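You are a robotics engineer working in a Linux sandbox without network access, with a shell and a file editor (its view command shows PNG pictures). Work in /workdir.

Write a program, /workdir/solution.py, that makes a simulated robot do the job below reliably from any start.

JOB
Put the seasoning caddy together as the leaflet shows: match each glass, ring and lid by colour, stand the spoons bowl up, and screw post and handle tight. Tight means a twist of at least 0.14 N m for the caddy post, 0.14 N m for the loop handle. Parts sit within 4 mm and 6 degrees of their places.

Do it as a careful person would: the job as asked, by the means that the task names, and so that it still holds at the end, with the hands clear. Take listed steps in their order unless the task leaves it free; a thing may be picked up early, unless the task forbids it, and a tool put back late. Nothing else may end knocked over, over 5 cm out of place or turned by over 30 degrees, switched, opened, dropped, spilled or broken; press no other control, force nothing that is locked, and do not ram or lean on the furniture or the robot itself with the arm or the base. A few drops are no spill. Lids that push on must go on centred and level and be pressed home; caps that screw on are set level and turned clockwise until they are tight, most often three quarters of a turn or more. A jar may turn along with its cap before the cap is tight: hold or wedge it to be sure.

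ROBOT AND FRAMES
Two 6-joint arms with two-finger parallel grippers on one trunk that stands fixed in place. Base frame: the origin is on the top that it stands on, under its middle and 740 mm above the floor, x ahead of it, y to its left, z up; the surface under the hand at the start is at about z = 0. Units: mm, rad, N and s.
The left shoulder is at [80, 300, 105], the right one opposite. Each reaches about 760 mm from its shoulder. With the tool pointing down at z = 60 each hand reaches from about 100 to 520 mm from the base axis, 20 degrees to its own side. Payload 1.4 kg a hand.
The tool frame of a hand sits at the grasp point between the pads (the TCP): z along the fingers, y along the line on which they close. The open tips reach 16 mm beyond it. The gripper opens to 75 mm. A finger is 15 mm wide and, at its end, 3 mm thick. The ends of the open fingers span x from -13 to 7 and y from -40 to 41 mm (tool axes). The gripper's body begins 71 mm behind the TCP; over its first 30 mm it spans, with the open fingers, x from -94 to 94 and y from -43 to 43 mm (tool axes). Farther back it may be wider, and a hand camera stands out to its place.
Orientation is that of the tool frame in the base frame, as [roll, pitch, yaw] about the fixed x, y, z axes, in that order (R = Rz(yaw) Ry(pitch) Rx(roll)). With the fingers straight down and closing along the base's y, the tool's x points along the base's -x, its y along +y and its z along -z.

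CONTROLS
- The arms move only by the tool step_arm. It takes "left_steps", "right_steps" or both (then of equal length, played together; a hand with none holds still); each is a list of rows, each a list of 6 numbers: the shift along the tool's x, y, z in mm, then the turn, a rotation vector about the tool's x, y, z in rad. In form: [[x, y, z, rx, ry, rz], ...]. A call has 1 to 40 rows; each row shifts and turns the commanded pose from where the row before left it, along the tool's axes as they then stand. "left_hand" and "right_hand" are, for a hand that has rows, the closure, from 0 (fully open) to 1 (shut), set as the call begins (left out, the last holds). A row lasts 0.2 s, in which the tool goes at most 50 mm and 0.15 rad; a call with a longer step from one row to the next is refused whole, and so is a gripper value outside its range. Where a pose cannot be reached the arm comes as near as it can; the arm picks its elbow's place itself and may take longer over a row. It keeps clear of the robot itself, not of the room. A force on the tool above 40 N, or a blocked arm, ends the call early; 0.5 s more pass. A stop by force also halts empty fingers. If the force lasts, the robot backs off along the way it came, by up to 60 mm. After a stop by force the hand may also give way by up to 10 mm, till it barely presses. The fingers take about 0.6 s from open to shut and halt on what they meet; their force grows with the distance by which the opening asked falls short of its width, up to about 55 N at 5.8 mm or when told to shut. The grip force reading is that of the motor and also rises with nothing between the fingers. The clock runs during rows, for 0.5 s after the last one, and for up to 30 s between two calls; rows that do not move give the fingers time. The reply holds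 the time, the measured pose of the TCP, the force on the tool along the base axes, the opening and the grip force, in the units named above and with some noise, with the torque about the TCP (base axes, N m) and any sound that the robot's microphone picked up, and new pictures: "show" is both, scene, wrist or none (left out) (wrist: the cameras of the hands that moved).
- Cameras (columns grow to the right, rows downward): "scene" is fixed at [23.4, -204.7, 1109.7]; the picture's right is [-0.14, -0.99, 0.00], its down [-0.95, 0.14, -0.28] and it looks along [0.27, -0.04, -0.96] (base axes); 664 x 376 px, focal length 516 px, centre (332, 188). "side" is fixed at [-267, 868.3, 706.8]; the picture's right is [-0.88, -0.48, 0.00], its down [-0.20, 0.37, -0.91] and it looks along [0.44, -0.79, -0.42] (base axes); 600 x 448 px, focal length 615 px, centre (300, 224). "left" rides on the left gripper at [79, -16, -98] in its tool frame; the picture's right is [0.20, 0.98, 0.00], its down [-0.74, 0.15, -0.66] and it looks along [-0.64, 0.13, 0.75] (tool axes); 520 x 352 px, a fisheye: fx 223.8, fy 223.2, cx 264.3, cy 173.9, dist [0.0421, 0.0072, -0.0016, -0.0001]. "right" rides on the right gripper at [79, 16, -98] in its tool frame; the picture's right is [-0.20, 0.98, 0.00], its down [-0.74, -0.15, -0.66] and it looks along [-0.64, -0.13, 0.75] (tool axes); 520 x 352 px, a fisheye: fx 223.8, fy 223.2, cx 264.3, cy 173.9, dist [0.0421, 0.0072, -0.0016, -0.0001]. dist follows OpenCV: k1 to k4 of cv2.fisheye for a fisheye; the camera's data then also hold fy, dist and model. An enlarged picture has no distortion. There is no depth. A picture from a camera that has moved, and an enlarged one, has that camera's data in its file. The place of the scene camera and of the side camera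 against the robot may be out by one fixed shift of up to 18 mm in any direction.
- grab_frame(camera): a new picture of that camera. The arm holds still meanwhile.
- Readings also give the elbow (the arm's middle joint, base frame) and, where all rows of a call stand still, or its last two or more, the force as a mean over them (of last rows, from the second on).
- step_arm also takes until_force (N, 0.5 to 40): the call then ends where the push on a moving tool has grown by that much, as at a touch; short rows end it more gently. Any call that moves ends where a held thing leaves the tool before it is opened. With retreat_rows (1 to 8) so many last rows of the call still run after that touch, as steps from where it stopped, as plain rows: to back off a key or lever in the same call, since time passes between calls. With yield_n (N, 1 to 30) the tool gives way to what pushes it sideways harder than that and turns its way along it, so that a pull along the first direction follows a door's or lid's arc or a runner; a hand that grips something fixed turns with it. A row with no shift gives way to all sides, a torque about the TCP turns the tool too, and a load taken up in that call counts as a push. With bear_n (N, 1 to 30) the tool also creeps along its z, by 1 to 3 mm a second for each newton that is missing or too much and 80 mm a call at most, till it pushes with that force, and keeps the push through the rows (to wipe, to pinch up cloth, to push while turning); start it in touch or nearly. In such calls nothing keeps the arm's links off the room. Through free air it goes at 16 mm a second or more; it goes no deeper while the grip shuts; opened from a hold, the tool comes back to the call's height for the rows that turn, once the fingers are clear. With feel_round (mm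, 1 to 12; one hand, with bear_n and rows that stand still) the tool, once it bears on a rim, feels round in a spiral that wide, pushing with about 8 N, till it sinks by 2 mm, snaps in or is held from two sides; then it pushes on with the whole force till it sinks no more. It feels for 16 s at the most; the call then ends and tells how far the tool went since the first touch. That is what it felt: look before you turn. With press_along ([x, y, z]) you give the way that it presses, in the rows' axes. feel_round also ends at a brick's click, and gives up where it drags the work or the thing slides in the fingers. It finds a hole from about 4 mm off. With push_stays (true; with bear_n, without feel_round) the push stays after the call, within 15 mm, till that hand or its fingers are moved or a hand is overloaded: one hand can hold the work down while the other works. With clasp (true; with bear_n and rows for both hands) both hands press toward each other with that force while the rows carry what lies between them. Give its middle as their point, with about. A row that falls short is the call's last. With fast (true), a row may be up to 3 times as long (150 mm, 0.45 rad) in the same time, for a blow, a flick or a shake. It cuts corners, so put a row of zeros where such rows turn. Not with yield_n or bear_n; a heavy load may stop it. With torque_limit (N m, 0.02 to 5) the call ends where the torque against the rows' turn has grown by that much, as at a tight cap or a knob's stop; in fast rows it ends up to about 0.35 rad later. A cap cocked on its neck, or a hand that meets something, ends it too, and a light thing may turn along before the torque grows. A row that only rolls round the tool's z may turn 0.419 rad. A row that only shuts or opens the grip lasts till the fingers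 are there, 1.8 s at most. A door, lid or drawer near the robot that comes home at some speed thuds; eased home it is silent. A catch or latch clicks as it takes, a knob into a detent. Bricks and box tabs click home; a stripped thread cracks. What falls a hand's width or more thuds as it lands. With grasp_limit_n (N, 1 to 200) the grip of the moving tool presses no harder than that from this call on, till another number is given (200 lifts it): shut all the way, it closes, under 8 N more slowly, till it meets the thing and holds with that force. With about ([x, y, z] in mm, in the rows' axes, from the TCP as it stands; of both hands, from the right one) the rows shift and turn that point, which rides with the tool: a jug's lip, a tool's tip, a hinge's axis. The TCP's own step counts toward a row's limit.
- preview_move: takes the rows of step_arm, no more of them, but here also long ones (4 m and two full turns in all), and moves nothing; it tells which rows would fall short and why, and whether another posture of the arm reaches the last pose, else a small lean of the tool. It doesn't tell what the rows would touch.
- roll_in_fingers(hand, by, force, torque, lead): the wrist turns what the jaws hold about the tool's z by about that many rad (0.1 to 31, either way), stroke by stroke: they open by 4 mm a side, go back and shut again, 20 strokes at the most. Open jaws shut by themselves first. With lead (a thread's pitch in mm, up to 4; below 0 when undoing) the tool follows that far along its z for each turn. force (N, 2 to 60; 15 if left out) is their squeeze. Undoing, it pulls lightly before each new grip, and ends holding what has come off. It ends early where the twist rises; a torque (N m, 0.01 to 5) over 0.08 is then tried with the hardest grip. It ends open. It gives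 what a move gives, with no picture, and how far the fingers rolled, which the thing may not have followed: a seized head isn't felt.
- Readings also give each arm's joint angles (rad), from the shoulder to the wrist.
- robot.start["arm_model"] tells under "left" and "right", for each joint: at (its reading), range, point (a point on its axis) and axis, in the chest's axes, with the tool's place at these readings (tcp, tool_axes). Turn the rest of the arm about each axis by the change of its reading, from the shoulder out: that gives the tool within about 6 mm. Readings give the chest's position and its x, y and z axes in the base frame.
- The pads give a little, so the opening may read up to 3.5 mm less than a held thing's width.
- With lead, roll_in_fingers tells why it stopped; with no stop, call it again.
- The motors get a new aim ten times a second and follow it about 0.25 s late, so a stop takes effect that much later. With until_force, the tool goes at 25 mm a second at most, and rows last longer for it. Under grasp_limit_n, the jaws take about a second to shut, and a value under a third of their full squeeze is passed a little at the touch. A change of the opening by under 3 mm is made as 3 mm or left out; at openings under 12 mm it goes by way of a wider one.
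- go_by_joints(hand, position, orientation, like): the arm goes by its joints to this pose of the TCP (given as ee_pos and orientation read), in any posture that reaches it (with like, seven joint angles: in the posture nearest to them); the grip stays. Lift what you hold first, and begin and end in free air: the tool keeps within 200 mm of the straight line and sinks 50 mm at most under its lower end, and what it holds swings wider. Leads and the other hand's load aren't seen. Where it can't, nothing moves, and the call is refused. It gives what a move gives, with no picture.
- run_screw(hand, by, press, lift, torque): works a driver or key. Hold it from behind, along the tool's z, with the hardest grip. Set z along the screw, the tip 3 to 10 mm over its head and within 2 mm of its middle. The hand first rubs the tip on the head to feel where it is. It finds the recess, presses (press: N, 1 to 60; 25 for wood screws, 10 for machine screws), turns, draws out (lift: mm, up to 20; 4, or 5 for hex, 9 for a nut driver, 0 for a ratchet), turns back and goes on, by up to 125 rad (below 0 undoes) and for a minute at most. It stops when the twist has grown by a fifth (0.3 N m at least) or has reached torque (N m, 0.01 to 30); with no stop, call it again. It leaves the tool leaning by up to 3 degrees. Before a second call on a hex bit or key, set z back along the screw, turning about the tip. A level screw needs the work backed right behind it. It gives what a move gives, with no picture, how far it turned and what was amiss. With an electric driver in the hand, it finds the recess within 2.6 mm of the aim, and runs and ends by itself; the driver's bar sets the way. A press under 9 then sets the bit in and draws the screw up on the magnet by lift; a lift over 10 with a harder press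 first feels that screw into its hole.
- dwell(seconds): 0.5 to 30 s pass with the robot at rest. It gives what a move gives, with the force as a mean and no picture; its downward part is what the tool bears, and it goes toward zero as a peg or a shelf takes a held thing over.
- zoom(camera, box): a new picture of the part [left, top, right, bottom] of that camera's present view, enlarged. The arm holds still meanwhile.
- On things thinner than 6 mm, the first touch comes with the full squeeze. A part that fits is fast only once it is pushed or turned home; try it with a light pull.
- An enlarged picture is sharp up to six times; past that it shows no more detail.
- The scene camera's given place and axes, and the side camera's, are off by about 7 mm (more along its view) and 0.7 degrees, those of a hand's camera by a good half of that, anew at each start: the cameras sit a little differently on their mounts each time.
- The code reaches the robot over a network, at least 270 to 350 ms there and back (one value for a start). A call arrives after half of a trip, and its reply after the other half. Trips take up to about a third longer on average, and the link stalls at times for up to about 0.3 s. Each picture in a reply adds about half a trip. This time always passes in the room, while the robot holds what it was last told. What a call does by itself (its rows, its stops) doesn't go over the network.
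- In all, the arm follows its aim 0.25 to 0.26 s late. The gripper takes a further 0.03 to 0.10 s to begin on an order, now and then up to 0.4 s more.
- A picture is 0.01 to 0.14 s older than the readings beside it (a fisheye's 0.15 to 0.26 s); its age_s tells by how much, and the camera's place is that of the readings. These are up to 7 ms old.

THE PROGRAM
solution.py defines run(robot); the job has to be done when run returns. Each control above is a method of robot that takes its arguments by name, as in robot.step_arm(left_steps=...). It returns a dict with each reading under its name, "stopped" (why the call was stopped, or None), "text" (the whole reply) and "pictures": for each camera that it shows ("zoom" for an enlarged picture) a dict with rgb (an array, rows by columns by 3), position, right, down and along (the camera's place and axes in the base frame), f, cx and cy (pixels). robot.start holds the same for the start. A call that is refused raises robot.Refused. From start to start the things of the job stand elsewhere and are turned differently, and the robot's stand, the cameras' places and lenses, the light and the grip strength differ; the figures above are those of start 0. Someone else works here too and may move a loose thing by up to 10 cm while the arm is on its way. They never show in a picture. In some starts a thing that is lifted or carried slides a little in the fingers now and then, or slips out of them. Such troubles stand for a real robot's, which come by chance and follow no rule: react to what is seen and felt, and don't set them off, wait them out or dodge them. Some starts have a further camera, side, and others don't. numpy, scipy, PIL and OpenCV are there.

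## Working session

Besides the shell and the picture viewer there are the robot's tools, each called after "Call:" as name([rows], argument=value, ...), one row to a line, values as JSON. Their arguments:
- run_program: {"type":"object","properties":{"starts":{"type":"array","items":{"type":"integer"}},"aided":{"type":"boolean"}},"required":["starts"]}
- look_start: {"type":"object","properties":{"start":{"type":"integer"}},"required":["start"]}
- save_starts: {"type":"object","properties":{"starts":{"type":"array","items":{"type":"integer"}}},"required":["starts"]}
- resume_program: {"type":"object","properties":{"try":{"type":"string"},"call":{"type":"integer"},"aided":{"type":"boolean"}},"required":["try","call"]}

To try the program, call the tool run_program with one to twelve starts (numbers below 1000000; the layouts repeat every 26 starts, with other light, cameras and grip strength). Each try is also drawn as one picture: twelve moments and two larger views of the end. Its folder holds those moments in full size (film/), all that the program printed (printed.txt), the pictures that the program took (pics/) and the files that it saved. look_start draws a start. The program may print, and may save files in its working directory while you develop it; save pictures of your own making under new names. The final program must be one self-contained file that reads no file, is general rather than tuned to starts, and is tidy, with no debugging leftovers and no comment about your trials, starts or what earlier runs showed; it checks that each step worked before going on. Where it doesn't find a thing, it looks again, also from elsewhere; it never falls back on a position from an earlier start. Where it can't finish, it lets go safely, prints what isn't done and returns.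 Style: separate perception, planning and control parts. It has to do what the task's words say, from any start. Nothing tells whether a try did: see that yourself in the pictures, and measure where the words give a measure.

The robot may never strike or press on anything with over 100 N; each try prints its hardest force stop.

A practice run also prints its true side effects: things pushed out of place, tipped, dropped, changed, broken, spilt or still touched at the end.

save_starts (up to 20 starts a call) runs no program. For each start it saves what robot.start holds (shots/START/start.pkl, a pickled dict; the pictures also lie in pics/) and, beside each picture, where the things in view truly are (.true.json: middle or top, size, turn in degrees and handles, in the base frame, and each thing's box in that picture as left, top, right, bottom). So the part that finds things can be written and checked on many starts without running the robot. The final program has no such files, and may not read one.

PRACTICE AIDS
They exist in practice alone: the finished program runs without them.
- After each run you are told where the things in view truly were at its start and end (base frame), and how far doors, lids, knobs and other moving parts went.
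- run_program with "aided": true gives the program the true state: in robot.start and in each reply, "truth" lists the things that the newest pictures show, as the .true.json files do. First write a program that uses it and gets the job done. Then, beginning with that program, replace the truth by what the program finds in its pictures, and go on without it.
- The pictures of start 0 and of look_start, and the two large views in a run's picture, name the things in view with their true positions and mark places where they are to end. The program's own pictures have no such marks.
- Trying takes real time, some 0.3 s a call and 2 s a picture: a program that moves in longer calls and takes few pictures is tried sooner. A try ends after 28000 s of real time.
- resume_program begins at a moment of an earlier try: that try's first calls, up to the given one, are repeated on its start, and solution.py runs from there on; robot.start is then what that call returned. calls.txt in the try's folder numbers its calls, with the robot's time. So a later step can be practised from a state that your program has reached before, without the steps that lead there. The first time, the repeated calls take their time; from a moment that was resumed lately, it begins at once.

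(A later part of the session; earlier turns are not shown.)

```bash
cd /workdir && cat src/40_world.py
```

```text
# ======================================================================================
# Perception: the joint estimate of things, arms and cameras
# ======================================================================================

def spread(across, up=None, slant=0.0, yaw=None):
    """Covariance of a pose from its scatter sideways, along z, in slant and about z."""
    up, yaw = across if up is None else up, slant if yaw is None else yaw
    return np.diag(np.square([across, across, up, slant, slant, yaw]) + 1e-10)


def resting(thing, pose, across, up, slant, yaw):
    """Covariance of a pose on the table from its scatter in the table's own directions."""
    carry = adjoint(inverse(pose) @ shift(*apply(pose, thing.shape.centre)))
    return carry @ spread(across, up, slant, yaw * bool(thing.yaw_range or is_lying(pose))) @ carry.T


def read_pose(reply, hand):
    pose = shift(*reply[f"{hand}_ee_pos"])
    pose[:3, :3] = Rotation.from_euler("xyz", reply[f"{hand}_orientation"]).as_matrix()
    return pose


def picture_pose(picture):
    pose = shift(*picture["position"])
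    axes = np.array([picture["right"], picture["down"], picture["along"]], float).T
    pose[:3, :3] = Rotation.from_matrix(axes).as_matrix()
    return pose


class Body:
    """Anything with an uncertain pose relative to a parent (None: the base frame)."""

    def __init__(self, name, shape=None, parent=None, local=np.eye(4)):
        self.name, self.shape, self.parent, self.local = name, shape, parent, local
        self.slot = None

    @property
    def pose(self):
        return self.local if self.parent is None else self.parent.pose @ self.local

    def sensitivity(self, size):
        """How the pose, in its own axes, depends on the errors of the whole estimate."""
        matrix = np.zeros((6, size))
        if self.parent is not None:
            matrix = adjoint(inverse(self.local)) @ self.parent.sensitivity(size)
        if self.slot is not None:
            matrix[:, self.slot] += np.eye(6)
        return matrix

    def correct(self, error):
        self.local = self.local @ twist(error)


class Tool:
    """A hand's true pose: its reading, corrected for joint offsets and for sag under weight."""

    OFFSET_SPREAD = np.array([1.5, 1.8, 2.0, 1.8, 1.5, 1.5]) * DEG
    SAG_SPREAD = np.array([0.01, 0.2, 0.35, 0.7, 0.6, 0.6]) * DEG

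    def __init__(self, hand, reading):
        self.kinematics, self.reading = KINEMATICS[hand], reading
        self.errors, self.payload, self.slot = np.zeros(12), 0.0, None
        self.joints_at_last_look = self.kinematics.joints(reading)

    def _deviation(self, joints):
        return self.errors[:6] + self.errors[6:] * self.kinematics.weight_torques(joints, self.payload)

    @property
    def pose(self):
        joints = self.kinematics.joints(self.reading)
        return self.kinematics.tool(joints + self._deviation(joints))

    def reading_for(self, pose):
        """What the arm reads when the tool truly is at this pose."""
        joints = self.kinematics.joints(pose)
        return self.kinematics.tool(joints - self._deviation(joints - self._deviation(joints)))

    def sensitivity(self, size):
        joints = self.kinematics.joints(self.reading)
        points, directions, tool = self.kinematics.axes(joints + self._deviation(joints))
        jacobian = np.c_[np.cross(directions, tool[:3, 3] - points) @ tool[:3, :3],
                         directions @ tool[:3, :3]].T
        matrix = np.zeros((6, size))
        matrix[:, self.slot] = np.c_[
            jacobian, jacobian * self.kinematics.weight_torques(joints, self.payload)]
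        return matrix

    def correct(self, error):
        self.errors = self.errors + error


class Estimate:
    """Extended Kalman filter over the errors of all tools, cameras and things."""

    def __init__(self):
        self.members, self.covariance = [], np.zeros((0, 0))

    def add(self, member, covariance):
        size = len(self.covariance)
        member.slot = slice(size, size + len(covariance))
        self.covariance = np.pad(self.covariance, (0, len(covariance)))
        self.covariance[member.slot, member.slot] = covariance
        self.members.append(member)
        return member

    def loosen(self, member, covariance):
        self.covariance[member.slot, member.slot] += covariance

    def put(self, body, parent, local, covariance):
        """Forgets what was known of a body's pose and starts anew."""
        body.parent, body.local = parent, local
        self.covariance[body.slot, :] = self.covariance[:, body.slot] = 0
        self.loosen(body, covariance)

    def hand_over(self, body, parent):
        """Lets a body ride on another parent from now on, where it is."""
        local, matrix = self.relative(body, parent)
        change = np.eye(len(self.covariance))
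        change[body.slot] = matrix
        self.covariance = change @ self.covariance @ change.T
        body.parent, body.local = parent, local

    def relative(self, body, other):
        """A body's pose in the axes of another, and how it depends on the errors."""
        size = len(self.covariance)
        if other is None:
            return body.pose, body.sensitivity(size)
        pose = inverse(other.pose) @ body.pose
        return pose, body.sensitivity(size) - adjoint(inverse(pose)) @ other.sensitivity(size)

    def expect(self, body, other):
        """A body's pose as a camera should see it, and its covariance, which allows for the
        flaws of the models."""
        pose, matrix = self.relative(body, other)
        sight, distance = np.r_[inverse(pose)[:3, 3], 0, 0, 0], norm(pose[:3, 3])
        flaws = 0.003**2 * np.outer(sight, sight) + spread(0.0007 * distance,
                                                           slant=0.001 * DEG * distance)
        return pose, matrix @ self.covariance @ matrix.T + flaws

    def _weigh(self, body, other, fit, covariance):
        """Best step from the expected pose, its covariance, and how likely the fit was."""
        offset = step_between(self.relative(body, other)[0], fit.pose)
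        pull = fit.pull + fit.information @ offset
        after = np.linalg.inv(np.linalg.inv(covariance) + fit.information)
        volume = np.linalg.slogdet(np.eye(6) + covariance @ fit.information)[1]
        return after @ pull, after, 0.5 * (pull @ after @ pull - volume)

    def likelihood(self, body, other, fit, extra):
        """Log-likelihood of a fit if the relative pose were less certain by extra."""
        return self._weigh(body, other, fit, self.expect(body, other)[1] + extra)[2]

    def take_in(self, body, other, fit):
        expected, covariance = self.expect(body, other)
        step, after, _ = self._weigh(body, other, fit, covariance)
        gain = self.covariance @ self.relative(body, other)[1].T @ np.linalg.inv(covariance)
        errors = gain @ step
        for member in self.members:
            member.correct(errors[member.slot])
        self.covariance = self.covariance - gain @ (covariance - after) @ gain.T
        self.covariance = (self.covariance + self.covariance.T) / 2


ON_TABLE = spread(1.0, 0.0, 0.0, 1.5 * DEG)
IN_HOLE = spread(0.3, 0.3, 0.6 * DEG, 2 * DEG)


class Thing(Body):
    """A thing of the job. yaw_range spans the turns about z in which it is sought (0: it is
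    round), quality and colour are the least shares of its edges and of its colours that count as
    seeing it, and lying is its slant when it has fallen over.

    found tells that it has a place, sure that nothing speaks against that place, dropped that it
    may have fallen, and play how it can shift on its parent when it is disturbed. ruled_out are
    places where a close look did not show it, and home is its holder and its pose on that."""

    def __init__(self, name, shape, yaw_range=0.0, mass=0.0, quality=0.45, lying=None, colour=0.2):
        super().__init__(name, shape)
        self.yaw_range, self.mass, self.lying = yaw_range, mass, lying
        self.quality, self.colour = quality, colour
        self.found = self.sure = self.dropped = False
        self.play, self.ruled_out, self.home = ON_TABLE, [], None

    @property
    def held(self):
        return isinstance(self.parent, Tool)

    @property
    def middle(self):
        return apply(self.pose, self.shape.centre)

    def chain(self):
        """This thing and all things that it rests on."""
        return [self] + (self.parent.chain() if isinstance(self.parent, Thing) else [])

    def slanted(self, slant):
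        """Its pose on the table at this slant, with its middle over the origin."""
        pose = turn("x", slant) @ shift(*-self.shape.centre)
        return shift(z=-apply(pose, self.shape.points)[:, 2].min()) @ pose

    def both_ways(self, pose):
        """A pose and, if the thing lies in it, the same with its ends swapped."""
        middle = shift(*apply(pose, self.shape.centre))
        return [pose, middle @ turn("z", math.pi) @ inverse(middle) @ pose][:1 + is_lying(pose)]

    def rest_poses(self):
        """The ways in which it may be found on the table, each in all its turns."""
        yaws = np.arange(-self.yaw_range / 2, self.yaw_range / 2 + 1e-3, 10 * DEG)
        yield turn("z", yaw_of(self.pose) + yaws)
        if self.lying and self.dropped:
            yield turn("z", np.arange(36) * 10 * DEG) @ self.slanted(self.lying)

    def landing(self, pose, supports):
        """A pose brought to the height of what is beneath, and the covariance that is left
        where this is uneven."""
        points = apply(pose, self.shape.points)
        heights = ground_heights(supports, points)
        lowest = points[:, 2].min() if is_lying(pose) else pose[2, 3]
        pose = shift(z=heights.mean() - lowest) @ pose if supports else pose
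        uneven = min(heights.std(), 12.0) + 0.7 * is_lying(pose)
        return pose, resting(self, pose, 0.3 * uneven, uneven, 1.2 * uneven / self.shape.radius, 0.0)

    def candidates(self, view, camera, area, supports):
        """Poses worth trying, each with the covariance of its resting there: back on its holder,
        and wherever within an area the colours suit it."""
        if self.home:
            holder, local = self.home
            yield holder.pose @ local, spread(0.5, 0.5, 2.5 * DEG, 10 * DEG * bool(self.yaw_range))
        for rests in self.rest_poses():
            for place in itertools.islice(colour_candidates(view, camera, self.shape, rests, area, supports), 4):
                yield from (self.landing(way, supports) for way in self.both_ways(place))


class World:
    """Looks with the cameras and keeps the estimate of where everything is."""

    WORK_AREA, STRAY = ((30, 640), (-760, 580)), 220
    DISTURBANCES = ((0.0, 0.0), (1.5, -4.0), (6.0, -8.0))

    def __init__(self, robot):
        self.robot, self.estimate = robot, Estimate()
        self.tools, self.cameras, self.mounts, self.lenses, self.tones = {}, {}, {}, {}, {}
        self.openings = {hand: robot.start[f"{hand}_opening"] for hand in HANDS}
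        for name in (*HANDS, "scene"):
            picture = robot.start["pictures"][name]
            self.lenses[name], self.tones[name] = Lens.of(picture), table_tone(picture["rgb"])
            if name == "scene":
                camera = Body(name, None, None, picture_pose(picture))
                self.cameras[name] = self.estimate.add(camera, spread(14, 18, 0.7 * DEG))
                continue
            tool = self.tools[name] = self.estimate.add(
                Tool(name, read_pose(robot.start, name)),
                np.diag(np.r_[Tool.OFFSET_SPREAD, Tool.SAG_SPREAD]**2))
            self.mounts[name] = inverse(tool.reading) @ picture_pose(picture)
            self.cameras[name] = self.estimate.add(Body(name, None, tool, self.mounts[name]),
                                                   spread(3.5, slant=0.35 * DEG))
        self.things, self.clutter = [], 0.0
        self.enlargement = int(np.clip(round(
            self.cameras["scene"].pose[2, 3] / self.lenses["scene"].focal[0] / 1.1), 2, 4))
        self.foot = self._new("foot", FOOT)
        self.frame = self._new("ring frame", FRAME, 2 * math.pi, 0.1)
        self.rack = self._new("spoon rack", RACK, math.pi)
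        self.stand = self._new("stand", STAND, math.pi)
        self.leaflet = self._new("leaflet", LEAFLET, 120 * DEG, quality=0.3)
        self.lids = {name: self._new(f"{name} lid", lid_shape(colour), 0, 0.02, 0.42, 138 * DEG, 0.45)
                     for name, colour in COLOURS.items()}
        self.glasses = {name: self._new(f"{name} glass", glass_shape(colour), 0, 0.2, 0.35, 88 * DEG)
                        for name, colour in COLOURS.items()}
        self.post = self._new("post", POST, 0, 0.1, 0.4, 90 * DEG)
        self.handle = self._new("loop handle", HANDLE, math.pi, 0.06, 0.4, 97 * DEG)
        self.spoons = [self._new(f"spoon {k + 1}", SPOON, math.pi, 0.01, 0.52, 90 * DEG)
                       for k in range(4)]
        self.small_parts = [self.post, self.handle, *self.spoons]

    def _new(self, *details, **more):
        self.things.append(self.estimate.add(Thing(*details, **more), spread(0)))
        return self.things[-1]

    def put(self, thing, parent, local, covariance, play):
        self.estimate.put(thing, parent, local, covariance)
        thing.play, thing.found, thing.sure = play, True, True

    # ---- pictures ---------------------------------------------------------------------

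    def _view(self, name, picture):
        if name in HANDS:
            tool = self.tools[name]
            tool.reading = picture_pose(picture) @ inverse(self.mounts[name])
            joints = tool.kinematics.joints(tool.reading)
            travel = np.minimum(np.abs(joints - tool.joints_at_last_look), 1.0)
            tool.joints_at_last_look = joints
            drift = (0.025 * DEG)**2 + (0.15 * DEG)**2 * travel
            self.estimate.loosen(tool, np.diag(np.r_[drift, np.zeros(6)]))
        return View(picture["rgb"], Lens.of(picture), table_tone(picture["rgb"], self.tones[name]),
                    self.cameras[name].pose[2, :3])

    def wide_view(self, hand):
        return self._view(hand, self.robot.grab_frame(camera=hand)["pictures"][hand])

    def close_view(self, hand, bodies):
        """An enlarged picture that takes in the bodies wherever they may well be."""
        lens, pixels = self.lenses[hand], []
        for body in bodies:
            pose, covariance = self.estimate.expect(body, self.cameras[hand])
            slack = 10 + 2.5 * math.sqrt(np.trace(covariance[:3, :3]))
            points = apply(pose, body.shape.points)
            pixels += [lens.project(points + slack * np.array(way)) for way in
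                       ((1, 0, 0), (-1, 0, 0), (0, 1, 0), (0, -1, 0))]
        pixels = np.clip(np.vstack(pixels), 0, lens.size)
        middle = (pixels.min(axis=0) + pixels.max(axis=0)) / 2
        half = np.clip(np.ptp(pixels, axis=0).max() / 2, 85, 150)
        middle = np.clip(middle, half, lens.size - half)
        area = [int(value) for value in (*(middle - half), *(middle + half))]
        return self._view(hand, self.robot.zoom(camera=hand, box=area)["pictures"]["zoom"])

    def scene_view(self):
        """The scene camera's picture, made sharper over the work area by enlarged tiles."""
        picture = self.robot.grab_frame(camera="scene")["pictures"]["scene"]
        lens, camera, factor = Lens.of(picture), self.cameras["scene"].pose, self.enlargement
        mosaic = cv2.resize(picture["rgb"], None, fx=factor, fy=factor, interpolation=cv2.INTER_CUBIC)
        sharp = Lens(lens.focal * factor, lens.centre * factor, lens.size * factor)
        pixels = lens.project(apply(inverse(camera), grid(*self.WORK_AREA, 30.0)))
        pixels, tile = pixels[lens.shows(pixels)], lens.size // factor
        origin = pixels.min(axis=0).astype(int) if len(pixels) else 0
        for cell in np.unique((pixels - origin) // tile, axis=0):
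            corner = np.minimum(origin + cell * tile, lens.size - tile)
            zoom = self.robot.zoom(camera="scene", box=[int(v) for v in (*corner, *(corner + tile))])
            paste_tile(mosaic, sharp, zoom["pictures"]["zoom"])
        return View(mosaic, sharp, table_tone(picture["rgb"]), camera[2, :3])

    def _scene(self, name, things):
        """The things and what the camera sees of the robot, as (shape, pose in camera axes) pairs."""
        to_camera = inverse(self.cameras[name].pose)
        others = [(thing.shape, to_camera @ thing.pose) for thing in things if thing.found]
        if name in HANDS:
            tool = inverse(self.cameras[name].local)
            return others + [(fingers_shape(self.openings[name]), tool), (PALM, tool)]
        return others + [(link, to_camera) for hand in HANDS for link in arm_shapes(hand, self.tools[hand].pose)]

    # ---- measuring --------------------------------------------------------------------

    def calibrate_camera(self, hand):
        """Finds how the hand's camera sits on its mount from the outline of the fingers."""
        camera = self.cameras[hand]
        fingers = Body("fingers", fingers_shape(self.openings[hand]), self.tools[hand])
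        view = self.close_view(hand, [fingers])
        pose, covariance = self.estimate.expect(fingers, camera)
        fit = fit_shape(view, fingers.shape, pose, covariance, [(PALM, pose)])
        if fit.quality > 0.3:
            self.estimate.take_in(fingers, camera, fit)
        return fit.quality > 0.3

    def _disturbance(self, name, view, thing):
        """What may have shifted since it was last seen, each with its play, and the covariance
        that a disturbance of that size adds to the view of a thing."""
        matrix = self.estimate.relative(thing, self.cameras[name])[1]
        loose = [(member, member.play) for member in thing.chain()]
        if name in HANDS and thing.chain()[-1].parent is not self.tools[name]:
            loose.append((self.tools[name], np.diag([(0.06 * DEG)**2] * 6 + [0] * 6)))
        loose = [(member, play) for member, play in loose if member not in view.settled]
        return loose, sum(matrix[:, m.slot] @ play @ matrix[:, m.slot].T for m, play in loose)

    def measure(self, name, view, thing):
        """Fits a thing near where it is expected; tells whether it is there, or None if that
        place is out of sight."""
        camera = self.cameras[name]
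        others = self._scene(name, [other for other in self.things if other is not thing])
        pose, covariance = self.estimate.expect(thing, camera)
        loose, extra = self._disturbance(name, view, thing)
        fit = fit_shape(view, thing.shape, pose, covariance + 0.8**2 * extra, others)
        if fit.information is None:
            return None
        if loose and fit.quality < thing.quality + 0.25:
            wider = fit_shape(view, thing.shape, pose, covariance + 5**2 * extra, others)
            fit = wider if wider.quality > fit.quality + 0.05 else fit
        if fit.quality < thing.quality:
            return False
        size = max(self.DISTURBANCES, key=lambda case: case[1] + self.estimate.likelihood(
            thing, camera, fit, case[0]**2 * extra))[0]
        for member, play in loose:
            self.estimate.loosen(member, size**2 * play)
            view.settled.add(member)
        self.estimate.take_in(thing, camera, fit)
        thing.sure = True
        return True

    def look(self, hand, *things):
        """Takes one picture and tells for each thing whether it is where it was expected."""
        view = self.close_view(hand, things)
        return [self.measure(hand, view, thing) for thing in things]

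    def _best_match(self, name, view, thing, area):
        """The best fit of a thing within an area, its rough pose and the covariance of its resting
        there; None unless edges, colours and surroundings all speak for it."""
        camera = self.cameras[name].pose
        known = [other for other in self.things if other.sure and thing not in other.chain()]
        others = self._scene(name, known)
        supports = [(other.shape, other.pose) for other in known
                    if thing.dropped and not other.held and other is not self.leaflet]
        plates = [(BASE_PLATE, inverse(camera) @ shift(*arm.base[:2])) for arm in KINEMATICS.values()]
        fresh = view.without(others + plates * thing.dropped,
                             self.clutter if name == "scene" and thing in self.small_parts else 0.0)
        best, best_score = None, 0.0
        for place, unrest in thing.candidates(fresh, camera, area, supports):
            pose, middle = inverse(camera) @ place, apply(place, thing.shape.centre)
            if name in HANDS:
                pixels = view.lens.project(apply(pose, thing.shape.points))
                unfit = norm(pose[:3, 3]) > 550 or not view.lens.shows(pixels).all()
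            else:
                unfit = any(norm(middle - old) < 20 for old in thing.ruled_out)
            if unfit:
                continue
            sight = np.r_[inverse(pose)[:3, 3] * 0.008, 0, 0, 0]
            covariance = unrest + np.outer(sight, sight) + resting(
                thing, place, max(5, thing.shape.radius / 10), 1, 0.5 * DEG, 7 * DEG)
            fit = fit_shape(view, thing.shape, pose, covariance, others)
            if is_lying(place) and fit.quality > 0.25:
                again = fit_shape(view, thing.shape, fit.pose, covariance, others)
                fit = again if again.quality > fit.quality + 0.1 else fit
            colour = colour_agreement(fresh, thing.shape, fit.pose, others)
            around = background_agreement(view, thing.shape, fit.pose, others)
            overlap = min(shape.distance(apply(inverse(other) @ fit.pose, thing.shape.points)).min()
                          for shape, other in others)
            score = fit.quality + min(colour, 0.5) + 0.5 * around
            if (min(fit.quality, around) > thing.quality and colour > thing.colour and score > best_score
                    and (overlap > -6 or supports)):
                best, best_score = (fit, place, unrest), score
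            if best_score > 1.6 and not thing.dropped:
                break
        return best

    def search(self, name, view, thing):
        """Seeks a thing: round its last place, if it has one, and then anywhere."""
        near = thing.pose[:2, 3:] + [-self.STRAY, self.STRAY]
        match = (thing.found and self._best_match(name, view, thing, near)
                 or self._best_match(name, view, thing, self.WORK_AREA))
        if match:
            fit, place, unrest = match
            play = resting(thing, place, 1.0, 0.3, 0.5 * DEG, 1.5 * DEG) if is_lying(place) else ON_TABLE
            self.put(thing, None, place, unrest + resting(thing, place, 60, 0.15, 0.1 * DEG, 0.5), play)
            self.estimate.take_in(thing, self.cameras[name], fit)
            self.estimate.loosen(thing, 0.5 * unrest + 4 * play * thing.dropped)
            if thing is self.frame.parent:
                self.estimate.loosen(self.frame, spread(0, yaw=12 * DEG))
        return bool(match)

    def identify(self, hand, thing):
        """Looks for a thing on its holder or, if it is loose, seeks it afresh with this hand's camera."""
        if thing.parent is not None:
            return bool(self.look(hand, *thing.chain()[::-1])[-1])
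        view = self.close_view(hand, [thing])
        return (self.search(hand, view, thing) or self.measure(hand, view, thing)
                or self.search(hand, self.wide_view(hand), thing))

    def rule_out(self, thing):
        """A thing is not where it was thought to be."""
        thing.ruled_out.append(thing.middle)
        self.estimate.hand_over(thing, None)
        thing.sure, thing.dropped = False, True

    def table_span(self):
        """The range of y over which the table is known to go, from what stands on it."""
        reach = np.concatenate([apply(thing.pose, thing.shape.extent)[:, 1]
                                for thing in (self.rack, self.stand, self.leaflet)])
        return reach.min(), reach.max()

    def missing(self):
        return [thing for thing in self.things if not thing.sure and not thing.held]

    def seek(self, name, view):
        """Searches a picture for all that is missing, unless it may yet be on its holder.
        The small parts come on their holders."""
        for thing in self.missing():
            if thing.parent is None and (thing.found or thing not in self.small_parts):
                self.search(name, view, thing)
        if self.stand.found and not self.post.found:
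            far = math.copysign(STAND_PLACE, self.stand.pose[0, 0])
            for thing, place in ((self.post, -far), (self.handle, far)):
                self.put(thing, self.stand, shift(place, 0, STAND_TOP) @ turn("z", math.pi / 2),
                         spread(2.5, 0.4, 0.3 * DEG, 3 * DEG if thing.yaw_range else 0), ON_TABLE)
        if self.rack.found and not self.spoons[0].found:
            for spoon, place in zip(self.spoons, RACK_HOLES):
                self.put(spoon, self.rack, shift(place, 0, RACK_FLOOR) @ turn("z", math.pi / 2),
                         spread(1.5, 0.4, 3 * DEG, 6 * DEG), IN_HOLE)

    def survey(self, name="scene"):
        """Checks all that stands on the table in a camera's view, and seeks what is missing."""
        first = not any(thing.found for thing in self.things)
        view = self.scene_view() if name == "scene" else self.wide_view(name)
        for thing in self.things:
            if thing.sure and thing.parent is None and self.measure(name, view, thing) is False:
                thing.sure = name in HANDS
        self.seek(name, view)
        if first:
            rest = view.without(self._scene(name, self.things)).maps[MIRROR]
            self.clutter = cv2.dilate(cv2.erode(rest, np.ones((9, 9))), np.ones((19, 19)))

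    # ---- gripping and letting go ------------------------------------------------------

    def gripped(self, hand, thing, grip):
        """The fingers have shut on a thing: it is now midway between them and, in a square grip,
        along their pads."""
        if thing.parent in (self.rack, self.stand):
            thing.home = thing.parent, thing.local
        tool = self.tools[hand]
        local = inverse(tool.pose) @ thing.pose
        pinch = apply(local, grip.point)
        if grip.square:
            axis = unit(local[:3, 2] * [1, 0, 1])
            axes = np.c_[np.cross([0, 1, 0], axis), [0, 1, 0], axis]
            yaw = yaw_of(axes.T @ local[:3, :3])
            yaw -= wrap(yaw, math.pi / 2) * (grip.along is not None)
            local[:3, :3] = axes @ turn("z", yaw)[:3, :3]
        local[:3, 3] += pinch * [1, 0, 1] - apply(local, grip.point)
        carry, loose = adjoint(inverse(local) @ shift(*pinch * [1, 0, 1])), 1 if grip.square else 4
        known, play = (carry @ np.diag(np.square(scatter)) @ carry.T + spread(0, yaw=yaw * bool(thing.yaw_range))
                       for scatter, yaw in (([0.8, 0.3, 0.8, 0.5 * loose * DEG, 1.5 * DEG, 0], 1.5 * DEG),
                                            ([0.8, 0.1, 1.2, 0.3 * loose * DEG, 1.5 * DEG, 0], 0.5 * DEG)))
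        self.put(thing, tool, local, known, play)
        tool.payload, thing.ruled_out = thing.mass, []

    def jolted(self, thing, grip):
        """A held thing has met something and may have swivelled between the pads."""
        carry = adjoint(inverse(thing.local) @ shift(*apply(thing.local, grip.point)))
        self.estimate.loosen(thing, carry @ np.diag(np.square([0.2, 0, 0.8, 0, 6 * DEG, 0])) @ carry.T)

    def let_go(self, hand, thing, seat):
        """The fingers have opened: the thing is expected to have settled into its seat."""
        self.estimate.hand_over(thing, seat.base)
        if seat.base is None:
            thing.play, thing.dropped = spread(1.0, slant=1.5 * DEG), True
            self.estimate.loosen(thing, thing.play)
            if seat.rights_part:
                self.put(thing, None, seat.outcome, spread(8.0, 0.3), ON_TABLE)
        else:
            proud = np.clip(thing.local[2, 3] - seat.place[2], 0, THREAD_START) * seat.threaded
            self.put(thing, seat.base, shift(*seat.place) @ shift(z=proud) @ turn("z", yaw_of(thing.local)),
                     2 * seat.play, seat.play)
        self.tools[hand].payload = 0.0

    @staticmethod
    def secured(thing):
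        """A thing has been seen in its seat: it may still turn there, but hardly shift."""
        thing.play = np.diag(np.diag(thing.play) * [0.1, 0.1, 0.1, 0.1, 0.1, 1.0])

    def lose(self, hand, thing, seat):
        """A thing has slipped out of the fingers: into its seat, if it was over it, or onto the table."""
        x, y = thing.pose[:2, 3]
        over_seat = seat is not None and norm(seat.position[:2] - [x, y]) < 10
        local = (shift(*seat.place) @ turn("z", yaw_of(thing.pose) - yaw_of(seat.base.pose)) if over_seat
                 else shift(x, y) @ turn("z", yaw_of(thing.pose)))
        self.put(thing, seat.base if over_seat else None, local,
                 spread(2.0, 3.0, 3 * DEG, 10 * DEG * bool(thing.yaw_range)),
                 seat.play if over_seat else ON_TABLE)
        self.tools[hand].payload, thing.sure, thing.dropped = 0.0, False, True

    def screwed(self, thing, angle):
        """A thing on a thread has been turned clockwise by this angle."""
        thing.local = thing.local @ shift(z=-THREAD_PITCH * angle / (2 * math.pi)) @ turn("z", -angle)
        self.estimate.loosen(thing, spread(0.1, 0.3, 0.1 * DEG, 4 * DEG * bool(thing.yaw_range)))
        self.estimate.loosen(self.foot, spread(0.5, 0))
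        self.estimate.loosen(self.frame, spread(0, yaw=0.5 * DEG))
```

```bash
cd /workdir && cat src/60_control.py src/70_job.py
```

```text
# ======================================================================================
# Control
# ======================================================================================

EMPTY = 2.5


class OutOfReach(Trouble):
    """The arm could not get to a pose."""


def pose_distance(first, second):
    """Distance between poses in mm, with a turn counted by its arc at the arm's length."""
    step = step_between(first, second)
    return math.hypot(norm(step[:3]), 300 * norm(step[3:]))


class Arm:
    """Drives one arm. Poses given to it are true ones; command is the pose that the motors aim
    at, in terms of the readings."""

    FRICTION_BAND = np.array([0.22, 0.55, 0.5, 0.35, 0.3, 0.3]) * DEG
    STIFFNESS = np.array([100.0, 110.0, 110.0, 18.0, 14.0, 14.0])
    STILL = [0.0] * 6

    def __init__(self, robot, world, hand):
        self.robot, self.world, self.hand = robot, world, hand
        self.tool, self.reply = world.tools[hand], robot.start
        self.command, self.load, self.grip, self.bearing = self.tool.reading, None, None, 0.0

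    @property
    def pose(self):
        return self.tool.pose

    @property
    def opening(self):
        return self.reply[f"{self.hand}_opening"]

    def _step(self, rows, command, **options):
        """Plays rows that end at this command; gives the reason if they were cut short."""
        try:
            self.reply = self.robot.step_arm(**{f"{self.hand}_steps": rows}, **options)
        except self.robot.Refused as refusal:
            raise Trouble(f"a move of the {self.hand} arm was refused: {refusal}") from refusal
        self.tool.reading = read_pose(self.reply, self.hand)
        self.world.openings[self.hand] = self.opening
        stopped = self.reply["stopped"] or ("out of reach" in self.reply["text"] and "out of reach")
        self.command = self.tool.reading if stopped else command
        return stopped

    def _drive(self, commands, may_stop=False, persist=True, **options):
        """Sends the rows that lead through these commands; tells whether a touch or twist that
        was asked for stopped them. From a joint's limit it goes on once; any other stop is trouble."""
        longest = np.array([48.0, 0.145]) * (3 if options.get("fast") else 1)
        kinematics, path = self.tool.kinematics, [self.command]
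        for command in commands:
            start = path[-1]
            step = step_between(start, kinematics.tool(kinematics.limited(command, 0.5 * DEG)))
            count = max(1, math.ceil((norm(step.reshape(2, 3)) / longest).max()))
            path += [start @ twist(step * (k + 1) / count) for k in range(count)]
        for first in range(0, len(path) - 1, 40):
            pairs = list(zip(path[first:first + 40], path[first + 1:]))
            rows = [step_between(*pair).round(5).tolist() for pair in pairs]
            stopped = self._step(rows, pairs[-1][1], **options)
            if stopped and "on the row's line" in self.reply["text"]:
                passed = [blend(*pair, share) for pair in pairs for share in np.linspace(0, 1, 9)]
                self.command = min(passed, key=lambda pose: pose_distance(pose, self.tool.reading))
            if self.load is not None and self.opening < EMPTY:
                raise Trouble(f"the {self.load.name} has slipped out of the fingers")
            if stopped == "out of reach" and persist:
                reached = np.argmin([pose_distance(pose, self.command) for pose, _ in pairs])
                return self._drive(path[first + reached + 1:], may_stop, False, **options)
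            if stopped and not (may_stop and "asked" in stopped):
                kind = OutOfReach if stopped == "out of reach" else Trouble
                raise kind(f"the {self.hand} arm was stopped: {stopped}")
            if stopped:
                return True
        return False

    def _closure(self, opening):
        return {f"{self.hand}_hand": float(np.clip(1 - opening / 75, 0, 1))}

    def _command_for(self, pose, push=0.0):
        """The command under which the springy arm rests at a pose, carrying its load, bearing down
        as it is to and pushing straight down with this much more."""
        kinematics, weight = self.tool.kinematics, self.tool.payload - (self.bearing + push) / 9.81
        joints = kinematics.joints(self.tool.reading_for(pose))
        load = kinematics.weight_torques(joints, weight) - kinematics.weight_torques(joints, 0)
        return kinematics.tool(joints - load / self.STIFFNESS)

    def _timed(self, poses, speed, steady=False):
        """Commands, one for each row, along a path; unless steady, it starts and ends gently."""
        path = [self.command] + [self._command_for(pose) for pose in poses]
        lengths = [pose_distance(*pair) + 1e-6 for pair in zip(path, path[1:])]
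        along = np.r_[0, np.cumsum(lengths)]
        count = math.ceil(along[-1] / (0.2 * speed) + 0.5)
        clock = np.arange(1, count + 1) / count
        progress = clock if steady else clock - 0.4 * np.sin(2 * math.pi * clock) / (2 * math.pi)
        places = np.interp(progress * along[-1], along, np.arange(len(path)))
        index = np.minimum(places.astype(int), len(lengths) - 1)
        return [blend(path[k], path[k + 1], place - k) for k, place in zip(index, places)]

    def _tremor(self, command, rows):
        """Commands that shake the joints less and less, which takes out their friction."""
        kinematics = self.tool.kinematics
        swings = 2.4 * (1 - np.arange(rows + 1) / rows) * (-1)**np.arange(rows + 1)
        return list(kinematics.tool(kinematics.joints(command) + np.outer(swings, self.FRICTION_BAND)))

    def follow(self, poses, speed=150.0, steady=False, **options):
        """Moves along true poses at about this speed (mm/s)."""
        return self._drive(self._timed(poses, speed, steady), **options)

    def settle(self, poses, tolerance, speed=60.0, tries=2, rows=8, **options):
        """Moves along the poses and comes to rest exactly at the last one. Where the arm rests
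        tells what it is really aiming at."""
        tip = GRIP_POINT if self.load is None else self.load.local[:3, 3]
        for attempt in range(tries):
            approach = [] if attempt else self._timed(poses, speed)
            try:
                self._drive(approach + self._tremor(self._command_for(poses[-1]), rows), **options)
            except OutOfReach:
                if pose_distance(self.pose, poses[-1]) > 20:
                    raise
                self.follow(poses[-1:], 60.0)
                return
            error = apply(self.pose, tip) - apply(poses[-1], tip)
            self.command = blend(self.command, self._command_for(self.pose), 0.8 if norm(error) > 2 else 0.6)
            if norm(error[:2]) < tolerance and abs(error[2]) < 2.5:
                break

    def lower(self, pose):
        """Goes down to a pose, ready to stop at a touch, and makes up for the arm's trailing."""
        self.follow([shift(z=-1.5) @ pose], 25.0, until_force=12)
        trailing = self.pose[2, 3] - pose[2, 3]
        if trailing > 2.5:
            self._drive([shift(z=-min(trailing, 6)) @ self.command])

    def press(self, pose, force):
        """Goes down to a pose and pushes on from there, until it meets this force."""
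        below = shift(z=-3) @ pose
        pushing = [self._command_for(below, push) for push in np.linspace(0, 6 + 1.5 * force, 8)[1:]]
        self._drive(self._timed([pose, below], 25.0) + pushing, until_force=force, may_stop=True)

    def wiggle(self, pose, radius, push):
        """Pushes down while circling round a pose, to find a hole or to free a jam."""
        share = np.linspace(0, 1, 19)
        angle, out = 6 * math.pi * share, radius * np.minimum(1, 2.5 * np.minimum(share + 0.1, 1 - share))
        self._drive([self._command_for(place @ pose, push)
                     for place in shift(out * np.cos(angle), out * np.sin(angle))])

    def bear_down(self, pose, force):
        """Leans on what the fingers hold at this pose with about this force, until relax."""
        self.bearing = force
        self.follow([pose], 80.0)

    def relax(self):
        """Stops pushing on whatever the tool is touching."""
        self.bearing = 0.0
        if pose_distance(self.command, self.tool.reading) > 4:
            self._drive([blend(self.command, self.tool.reading, share) for share in (0.5, 0.9)])

    def open(self, opening):
        self._step([self.STILL], self.command, **self._closure(opening))

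    def still_holds(self):
        """Lets the fingers go on shutting and tells whether anything is between them."""
        self.open(0.0)
        return self.opening >= EMPTY

    def close(self, force):
        """Shuts the fingers with this force and gives the width between them."""
        self._step([self.STILL], self.command, grasp_limit_n=force, **self._closure(0))
        return self.opening


# ======================================================================================
# The job
# ======================================================================================

HARDEST_GRIP, STEADYING_FORCE, TIGHT_TWIST, MOST_TURNS, ATTEMPTS = 60.0, 15.0, 0.22, 7, 12


class Job:
    def __init__(self, robot):
        self.world = World(robot)
        self.planner = Planner(self.world)
        self.arms = {hand: Arm(robot, self.world, hand) for hand in HANDS}
        self.parked, self.steps = set(), []

    @property
    def active(self):
        return [hand for hand in HANDS if hand not in self.parked]

    # ---- getting about and finding things ---------------------------------------------

    def clear_view(self):
        """Lifts both hands from where they start and swings them out of the scene camera's view."""
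        for hand, arm in self.arms.items():
            raised = self.planner.within_limits(hand, shift(z=30) @ arm.pose)
            high = shift(*raised[:2, 3], 230) @ attitude(heading_of(raised), 25 * DEG)
            arm.follow([raised, *self.planner.route(hand, self.planner.within_limits(hand, high),
                                                    self.planner.parking(hand))])
            self.world.calibrate_camera(hand)
            self.parked.add(hand)

    def park(self, arm):
        if arm.hand not in self.parked:
            arm.settle(self.planner.route(arm.hand, arm.pose, self.planner.parking(arm.hand)), 10.0, 180, rows=4)
            self.parked.add(arm.hand)

    def travel(self, arm, pose, opening=None):
        for other in self.arms.values():
            if other is not arm:
                self.park(other)
        self.parked.discard(arm.hand)
        arm.follow(self.planner.route(arm.hand, arm.pose, pose, arm.load), 180 if arm.load is None else 100)
        if opening is not None and abs(opening - arm.opening) > 3:
            arm.open(opening)

    def look_around(self, wanted):
        """Goes on searching while any of these things is missing: with an arm moved, which may
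        have hidden it from the scene camera, and with the camera of that hand."""
        eye = self.world.cameras["scene"].pose[:3, 3]
        hands = sorted(HANDS, key=lambda hand: norm(eye - KINEMATICS[hand].base))
        for index, hand in itertools.product(range(3), hands):
            for camera in ("scene", hand):
                if all(thing.sure for thing in wanted):
                    return
                if camera == "scene":
                    self.travel(self.arms[hand], self.planner.viewpoints(hand)[index], 75.0)
                self.world.survey(camera)

    def examine(self, part):
        """Takes close looks at a part from different sides; tells whether it is there."""
        eyes, seen = [], False
        while len(eyes) < 3 + seen and (outlook := self.planner.outlook(part, eyes, self.active)):
            hand, pose = outlook
            self.travel(self.arms[hand], pose, 75.0)
            eyes.append(self.world.cameras[hand].pose[:3, 3])
            if seen and self.world.look(hand, *part.chain()[::-1])[-1]:
                break
            seen = self.world.identify(hand, part) or seen
        return seen

    def locate(self, part):
        """Makes sure where a part is that has gone astray."""
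        if not self.examine(part):
            self.world.rule_out(part)
            for arm in self.arms.values():
                self.park(arm)
            self.world.survey()
            self.look_around([part])
            if not (part.sure and self.examine(part)):
                self.doubt(part)

    @staticmethod
    def doubt(thing):
        thing.sure = False
        raise Trouble(f"the {thing.name} is not seen where it should be")

    # ---- taking a part ----------------------------------------------------------------

    def gripping(self, part, pick, lift=0.0):
        """Tool pose for taking a part as it is now estimated, raised by a lift."""
        headings = pick.grip.headings(part.pose)
        heading = pick.heading + (0 if headings is None else wrap(headings[0] - pick.heading, math.pi))
        pose = shift(z=lift) @ grip_pose(pick.grip.place(part.pose), heading, pick.tilt)
        return self.planner.within_limits(pick.hand, pose)

    def sight(self, arm, part):
        """Looks at a part and at what it stands on."""
        if not self.world.look(arm.hand, *part.chain()[::-1])[-1]:
            self.doubt(part)

    def overlook(self, part, pick):
        """Looks at a part from a little way off."""
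        arm, opening = self.arms[pick.hand], pick.grip.pick_opening
        over = self.gripping(part, pick, pick.grip.overhang(part, part.pose))
        self.travel(arm, self.planner.lookout(arm.hand, over, opening, 80), opening)
        self.sight(arm, part)

    def approach(self, part, pick):
        """Brings the open fingers down round a part, looking twice on the way."""
        self.overlook(part, pick)
        arm, top = self.arms[pick.hand], pick.grip.overhang(part, part.pose)
        arm.settle(self.planner.route(arm.hand, arm.pose, self.gripping(part, pick, top + 12)), 2.0, 100)
        self.sight(arm, part)
        if norm(arm.pose[:2, 3] - self.gripping(part, pick)[:2, 3]) > 4:
            arm.follow([self.gripping(part, pick, top + 8)], 40)
        flat = pick.grip.place(part.pose)[2] < apply(part.pose, part.shape.points)[:, 2].min() + 15
        arm.lower(self.gripping(part, pick, -3.0 * flat))
        if flat:
            arm.bear_down(self.gripping(part, pick, -3.0), 3.0)

    def shut(self, arm, part, grip, squeeze):
        width = arm.close(squeeze)
        if not -4.5 < width - grip.width < 3:
            part.sure = False
            raise Trouble(f"the fingers shut to {width:.0f} mm on the {part.name}")

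    def take(self, step, pick):
        part, arm = step.part, self.arms[pick.hand]
        step.tried.append(pick)
        self.approach(part, pick)
        self.shut(arm, part, pick.grip, step.squeeze)
        lift = max(45.0, step.seat.depth + 10 if part.parent is step.seat.base else 0.0)
        self.world.gripped(arm.hand, part, pick.grip)
        arm.load, arm.grip, arm.bearing, step.offers = part, pick.grip, 0.0, 0
        arm.follow(self.planner.within_limits(arm.hand, shift(z=np.linspace(0, lift, 5)[1:]) @ arm.pose), 50)
        self.world.look(arm.hand, part)
        return arm

    # ---- setting a part down ----------------------------------------------------------

    @staticmethod
    def holding(arm, seat, spin, height):
        """Tool pose that holds the load this far over its seat."""
        return seat.pose(spin, height) @ inverse(arm.load.local)

    def inspect(self, arm, seat, part):
        """Looks at a part and its seat, and gives its height over the seat. A held part may be hidden."""
        *landmarks, seen = self.world.look(arm.hand, *seat.landmarks, part)
        if False in landmarks and True not in landmarks:
            self.doubt(seat.base.chain()[-1])
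        if not seen and not part.held:
            self.doubt(part)
        return part.pose[2, 3] - seat.pose()[2, 3]

    def line_up(self, arm, seat, spin):
        self.travel(arm, self.planner.hover(arm.hand, arm.load, seat, spin))
        self.inspect(arm, seat, arm.load)
        for _ in range(4):
            if self.planner.reach(arm.hand, self.holding(arm, seat, spin, seat.depth + 5)) < 0:
                raise Trouble(f"the {arm.load.name} cannot be held upright over its place")
            arm.settle([self.holding(arm, seat, spin, seat.depth + 5)], seat.tolerance)
            self.inspect(arm, seat, arm.load)
            goal, pose = seat.pose(spin), arm.load.pose
            if norm((pose - goal)[:2, 3]) < 1.3 * seat.tolerance and slant_of(inverse(goal) @ pose) < 2.5 * DEG:
                return

    def insert(self, arm, seat, spin):
        """Brings the load down into its seat, feeling round for the way in where it stops short."""
        home = THREAD_START * seat.threaded
        for more, radius in ((0, 0), (2, 2.5), (5, 4.5)):
            if radius:
                arm.wiggle(self.holding(arm, seat, spin, height - 3), radius, 3.0)
            arm.press(self.holding(arm, seat, spin, home), seat.push + more)
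            height = self.inspect(arm, seat, arm.load)
            if height < home + 2.5 or seat.base is None and more:
                return
        raise Trouble(f"the {arm.load.name} stops {height - home:.0f} mm short of its place")

    def feed(self, arm, seat, spin):
        """Lowers a slender load part way into its seat. Where it meets the rim it is lifted, looked
        at and offered farther out or nearer, the direction that the camera judges worst."""
        part, aim = arm.load, seat
        for offset in (0, 3, -3, 5.5, -5.5):
            if offset:
                ahead = turn("z", heading_of(arm.pose) - yaw_of(seat.base.pose))[:3, 0]
                aim = replace(seat, place=tuple(seat.place + offset * ahead))
                arm.follow(self.planner.rise(arm.hand, arm.pose, part), 60)
                self.world.look(arm.hand, part)
                self.line_up(arm, aim, spin)
            arm.follow([self.holding(arm, aim, spin, seat.drop - 3)], 25, until_force=5, may_stop=True)
            height = self.inspect(arm, seat, part)
            if height < seat.drop + 7 and norm(part.pose[:2, 3] - seat.position[:2]) < 9:
                return
            self.world.jolted(part, arm.grip)
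        raise Trouble(f"the {part.name} does not go into its place")

    def withdraw(self, arm, part, grip):
        """Lifts the open fingers clear of a part."""
        lifts = np.linspace(5, grip.overhang(part, part.pose) + 25, 5)
        arm.follow(self.planner.within_limits(arm.hand, shift(z=lifts) @ arm.pose), 60)

    def release(self, arm, seat):
        part = arm.load
        arm.relax()
        arm.open(arm.grip.release_opening)
        arm.load = None
        self.world.let_go(arm.hand, part, seat)
        self.withdraw(arm, part, arm.grip)
        self.inspect(arm, seat, part)

    def set_down(self, arm, seats):
        """Puts the load on the first of these seats to which the hand can bring it."""
        for seat in seats:
            spin = self.planner.spin(arm.hand, arm.load, arm.grip, seat)
            if spin is not None:
                self.line_up(arm, seat, spin)
                (self.feed if seat.drop else self.insert)(arm, seat, spin)
                return self.release(arm, seat)
        raise Trouble(f"there is no place for the {arm.load.name}")

    def bring(self, step):
        """Brings a part to its seat or to a better place on the table. That is also where it goes
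        to be gripped anew if it does not get into its seat."""
        part, seat = step.part, step.seat
        arm = next((arm for arm in self.arms.values() if arm.load is part), None)
        if arm is None:
            if not (plan := self.planner.plan(step)):
                self.world.rule_out(part)
                raise Trouble(f"no hand can take the {part.name} where it seems to be")
            pick, seat = plan
            arm = self.take(step, pick)
        step.offers += 1
        first = [seat] if step.offers < 3 else []
        self.set_down(arm, itertools.chain(first, self.planner.table_seats(part), [step.seat]))

    # ---- screwing ---------------------------------------------------------------------

    @staticmethod
    def regrip(step, swing):
        """The grip and heading that leave the most room for turning."""
        def heading(grip):
            suited = grip.headings(step.part.pose)
            return swing.first + (0 if suited is None else 0.1 - (swing.first + 0.1 - suited[0]) % math.pi)

        grip = max(step.standing, key=heading)
        return grip, heading(grip)

    @staticmethod
    def round_about(part, grip, start, end):
        """Tool poses about a part's axis from one (heading, tilt) to another."""
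        headings, tilts = np.linspace(start, end, 2 + int(norm(np.subtract(end, start)) / (5 * DEG))).T
        return grip_pose(grip.place(part.pose), headings, tilts)

    def stroke(self, step, swing, stance, speed):
        """Goes back round a part with open fingers, grips it and turns it clockwise. Gives the
        angle turned, the stance at the end, and whether the twist stopped it."""
        part, arm, (grip, heading) = step.part, self.arms[swing.entry.hand], self.regrip(step, swing)
        arm.settle(self.round_about(part, grip, stance, (heading, swing.tilt)), 3.0, 400,
                   tries=1, rows=4, fast=True)
        self.shut(arm, part, grip, HARDEST_GRIP)
        before = heading_of(arm.pose)
        path = self.round_about(part, grip, (heading, swing.tilt), (swing.last, swing.tilt))
        weight = 9.81 * sum(thing.mass for thing in self.world.things if self.world.foot in thing.chain())
        arm.bear_down(path[0], max(3.0, STEADYING_FORCE - weight))
        stopped = arm.follow(path, speed, torque_limit=TIGHT_TWIST, may_stop=True, steady=True)
        turned = 1 - wrap(heading_of(arm.pose) - before + 1)
        arm.relax()
        arm.open(swing.entry.grip.pick_opening)
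        self.world.screwed(part, turned)
        return turned, (heading - turned, swing.tilt), stopped

    def screw(self, step):
        """Turns a seated part until the twist has twice stopped the hand, with the part right down."""
        part, swing = step.part, self.planner.swing(step.part, step.standing, self.active)
        arm, grip = self.arms[swing.entry.hand], swing.entry.grip
        entry, stance = (swing.entry.heading, swing.entry.tilt), (swing.entry.heading, swing.tilt)
        self.approach(part, swing.entry)
        arm.follow(self.round_about(part, grip, entry, stance))
        snug, tight, total = False, False, 0.0
        while not tight and total < MOST_TURNS * 2 * math.pi:
            turned, stance, stopped = self.stroke(step, swing, stance, 100 if snug else 210)
            down = self.inspect(arm, step.seat, part) < 1.5
            snug, tight = stopped and down, stopped and down and snug and turned < 30 * DEG
            total += max(turned, 1.0)
        back = (swing.entry.heading, swing.tilt)
        arm.follow([*self.round_about(part, grip, stance, back), *self.round_about(part, grip, back, entry)], 200)
        self.withdraw(arm, part, grip)
        if not tight:
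            raise Trouble(f"the {part.name} does not get tight")

    # ---- the whole job ----------------------------------------------------------------

    def back_off(self, arm, seat):
        """Takes the hand up from whatever it was doing; it keeps a load that it still has."""
        if arm.load is not None and not arm.still_holds():
            self.world.lose(arm.hand, arm.load, seat)
            arm.load = None
        arm.relax()
        if arm.load is None:
            arm.open(min(75.0, arm.opening + 16))
        rise = self.planner.rise(arm.hand, arm.pose, arm.load)
        arm.follow(rise, 60)

    def recover(self, step):
        """After trouble: gets the hands clear and finds out anew where things are."""
        for arm in map(self.arms.get, self.active):
            self.back_off(arm, step.seat)
            if arm.load is None:
                self.park(arm)
            elif self.world.missing():
                self.travel(arm, self.planner.aside(arm.hand, arm.pose, arm.load))
            else:
                return
        astray = not step.part.sure
        self.world.survey()
        if astray and step.part.dropped or not step.part.sure:
            self.locate(step.part)

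    def defer_fallen(self, step):
        """A spoon that has fallen over waits for the last tube, which is the easiest to get at."""
        for other in self.steps:
            if (other.part.shape is step.part.shape is SPOON and is_lying(step.part.pose) and not step.part.held
                    and not other.done and not is_lying(other.part.pose)):
                step.part, other.part, step.tried = other.part, step.part, []

    def perform(self, step):
        """Fits one part, starting over after each trouble."""
        troubled = not step.part.sure
        for _ in range(ATTEMPTS):
            try:
                if troubled:
                    self.recover(step)
                troubled = False
                self.defer_fallen(step)
                if not step.seat.holds(step.part):
                    self.bring(step)
                if step.seat.holds(step.part):
                    if step.seat.threaded:
                        self.screw(step)
                    self.world.secured(step.part)
                    step.done = True
                    return
            except Trouble as trouble:
                print(f"Trouble: {trouble}.")
                troubled = True
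        raise Trouble(f"the {step.part.name} could not be fitted")

    def begin(self):
        self.clear_view()
        self.world.survey()
        needed = [thing for thing in self.world.things if thing is not self.world.leaflet]
        self.look_around(needed)
        for thing in needed:
            if not thing.found:
                raise Trouble(f"the {thing.name} is not found")
        self.steps = list(leaflet_steps(self.world))

    def review(self):
        """Looks the caddy over. A part on which nothing rests and which is not seen in its place
        counts as not done."""
        world = self.world
        unseen = [step for step in self.steps if all(thing.parent is not step.part for thing in world.things)]
        for hand in sorted(HANDS, key=self.parked.__contains__):
            for pose in self.planner.overviews(hand):
                if unseen:
                    self.travel(self.arms[hand], pose, 75.0)
                    seen = world.look(hand, world.foot, world.frame, *(step.part for step in unseen))[2:]
                    unseen = [step for step, there in zip(unseen, seen)
                              if not (there and step.seat.holds(step.part))]
        for step in unseen:
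            step.done = step.part.sure = False

    def assemble(self):
        self.begin()
        for step in self.steps:
            self.perform(step)
        self.review()
        for step in self.steps:
            if not step.done:
                self.perform(step)

    def stand_down(self, arm):
        """Puts down whatever a hand still holds and takes the hand away."""
        for _ in range(3):
            try:
                if arm.hand not in self.parked:
                    self.back_off(arm, None)
                    if arm.load is not None:
                        self.set_down(arm, self.planner.table_seats(arm.load))
                    self.park(arm)
            except Trouble as trouble:
                print(f"Trouble: {trouble}.")


def run(robot):
    job = Job(robot)
    try:
        job.assemble()
    except Trouble as trouble:
        print(f"Giving up: {trouble}.")
    for arm in job.arms.values():
        job.stand_down(arm)
    undone = [step.part.name for step in job.steps if not step.done] if job.steps else ["everything"]
    print(f"Not done: {', '.join(undone)}." if undone else "The caddy is assembled.")
```

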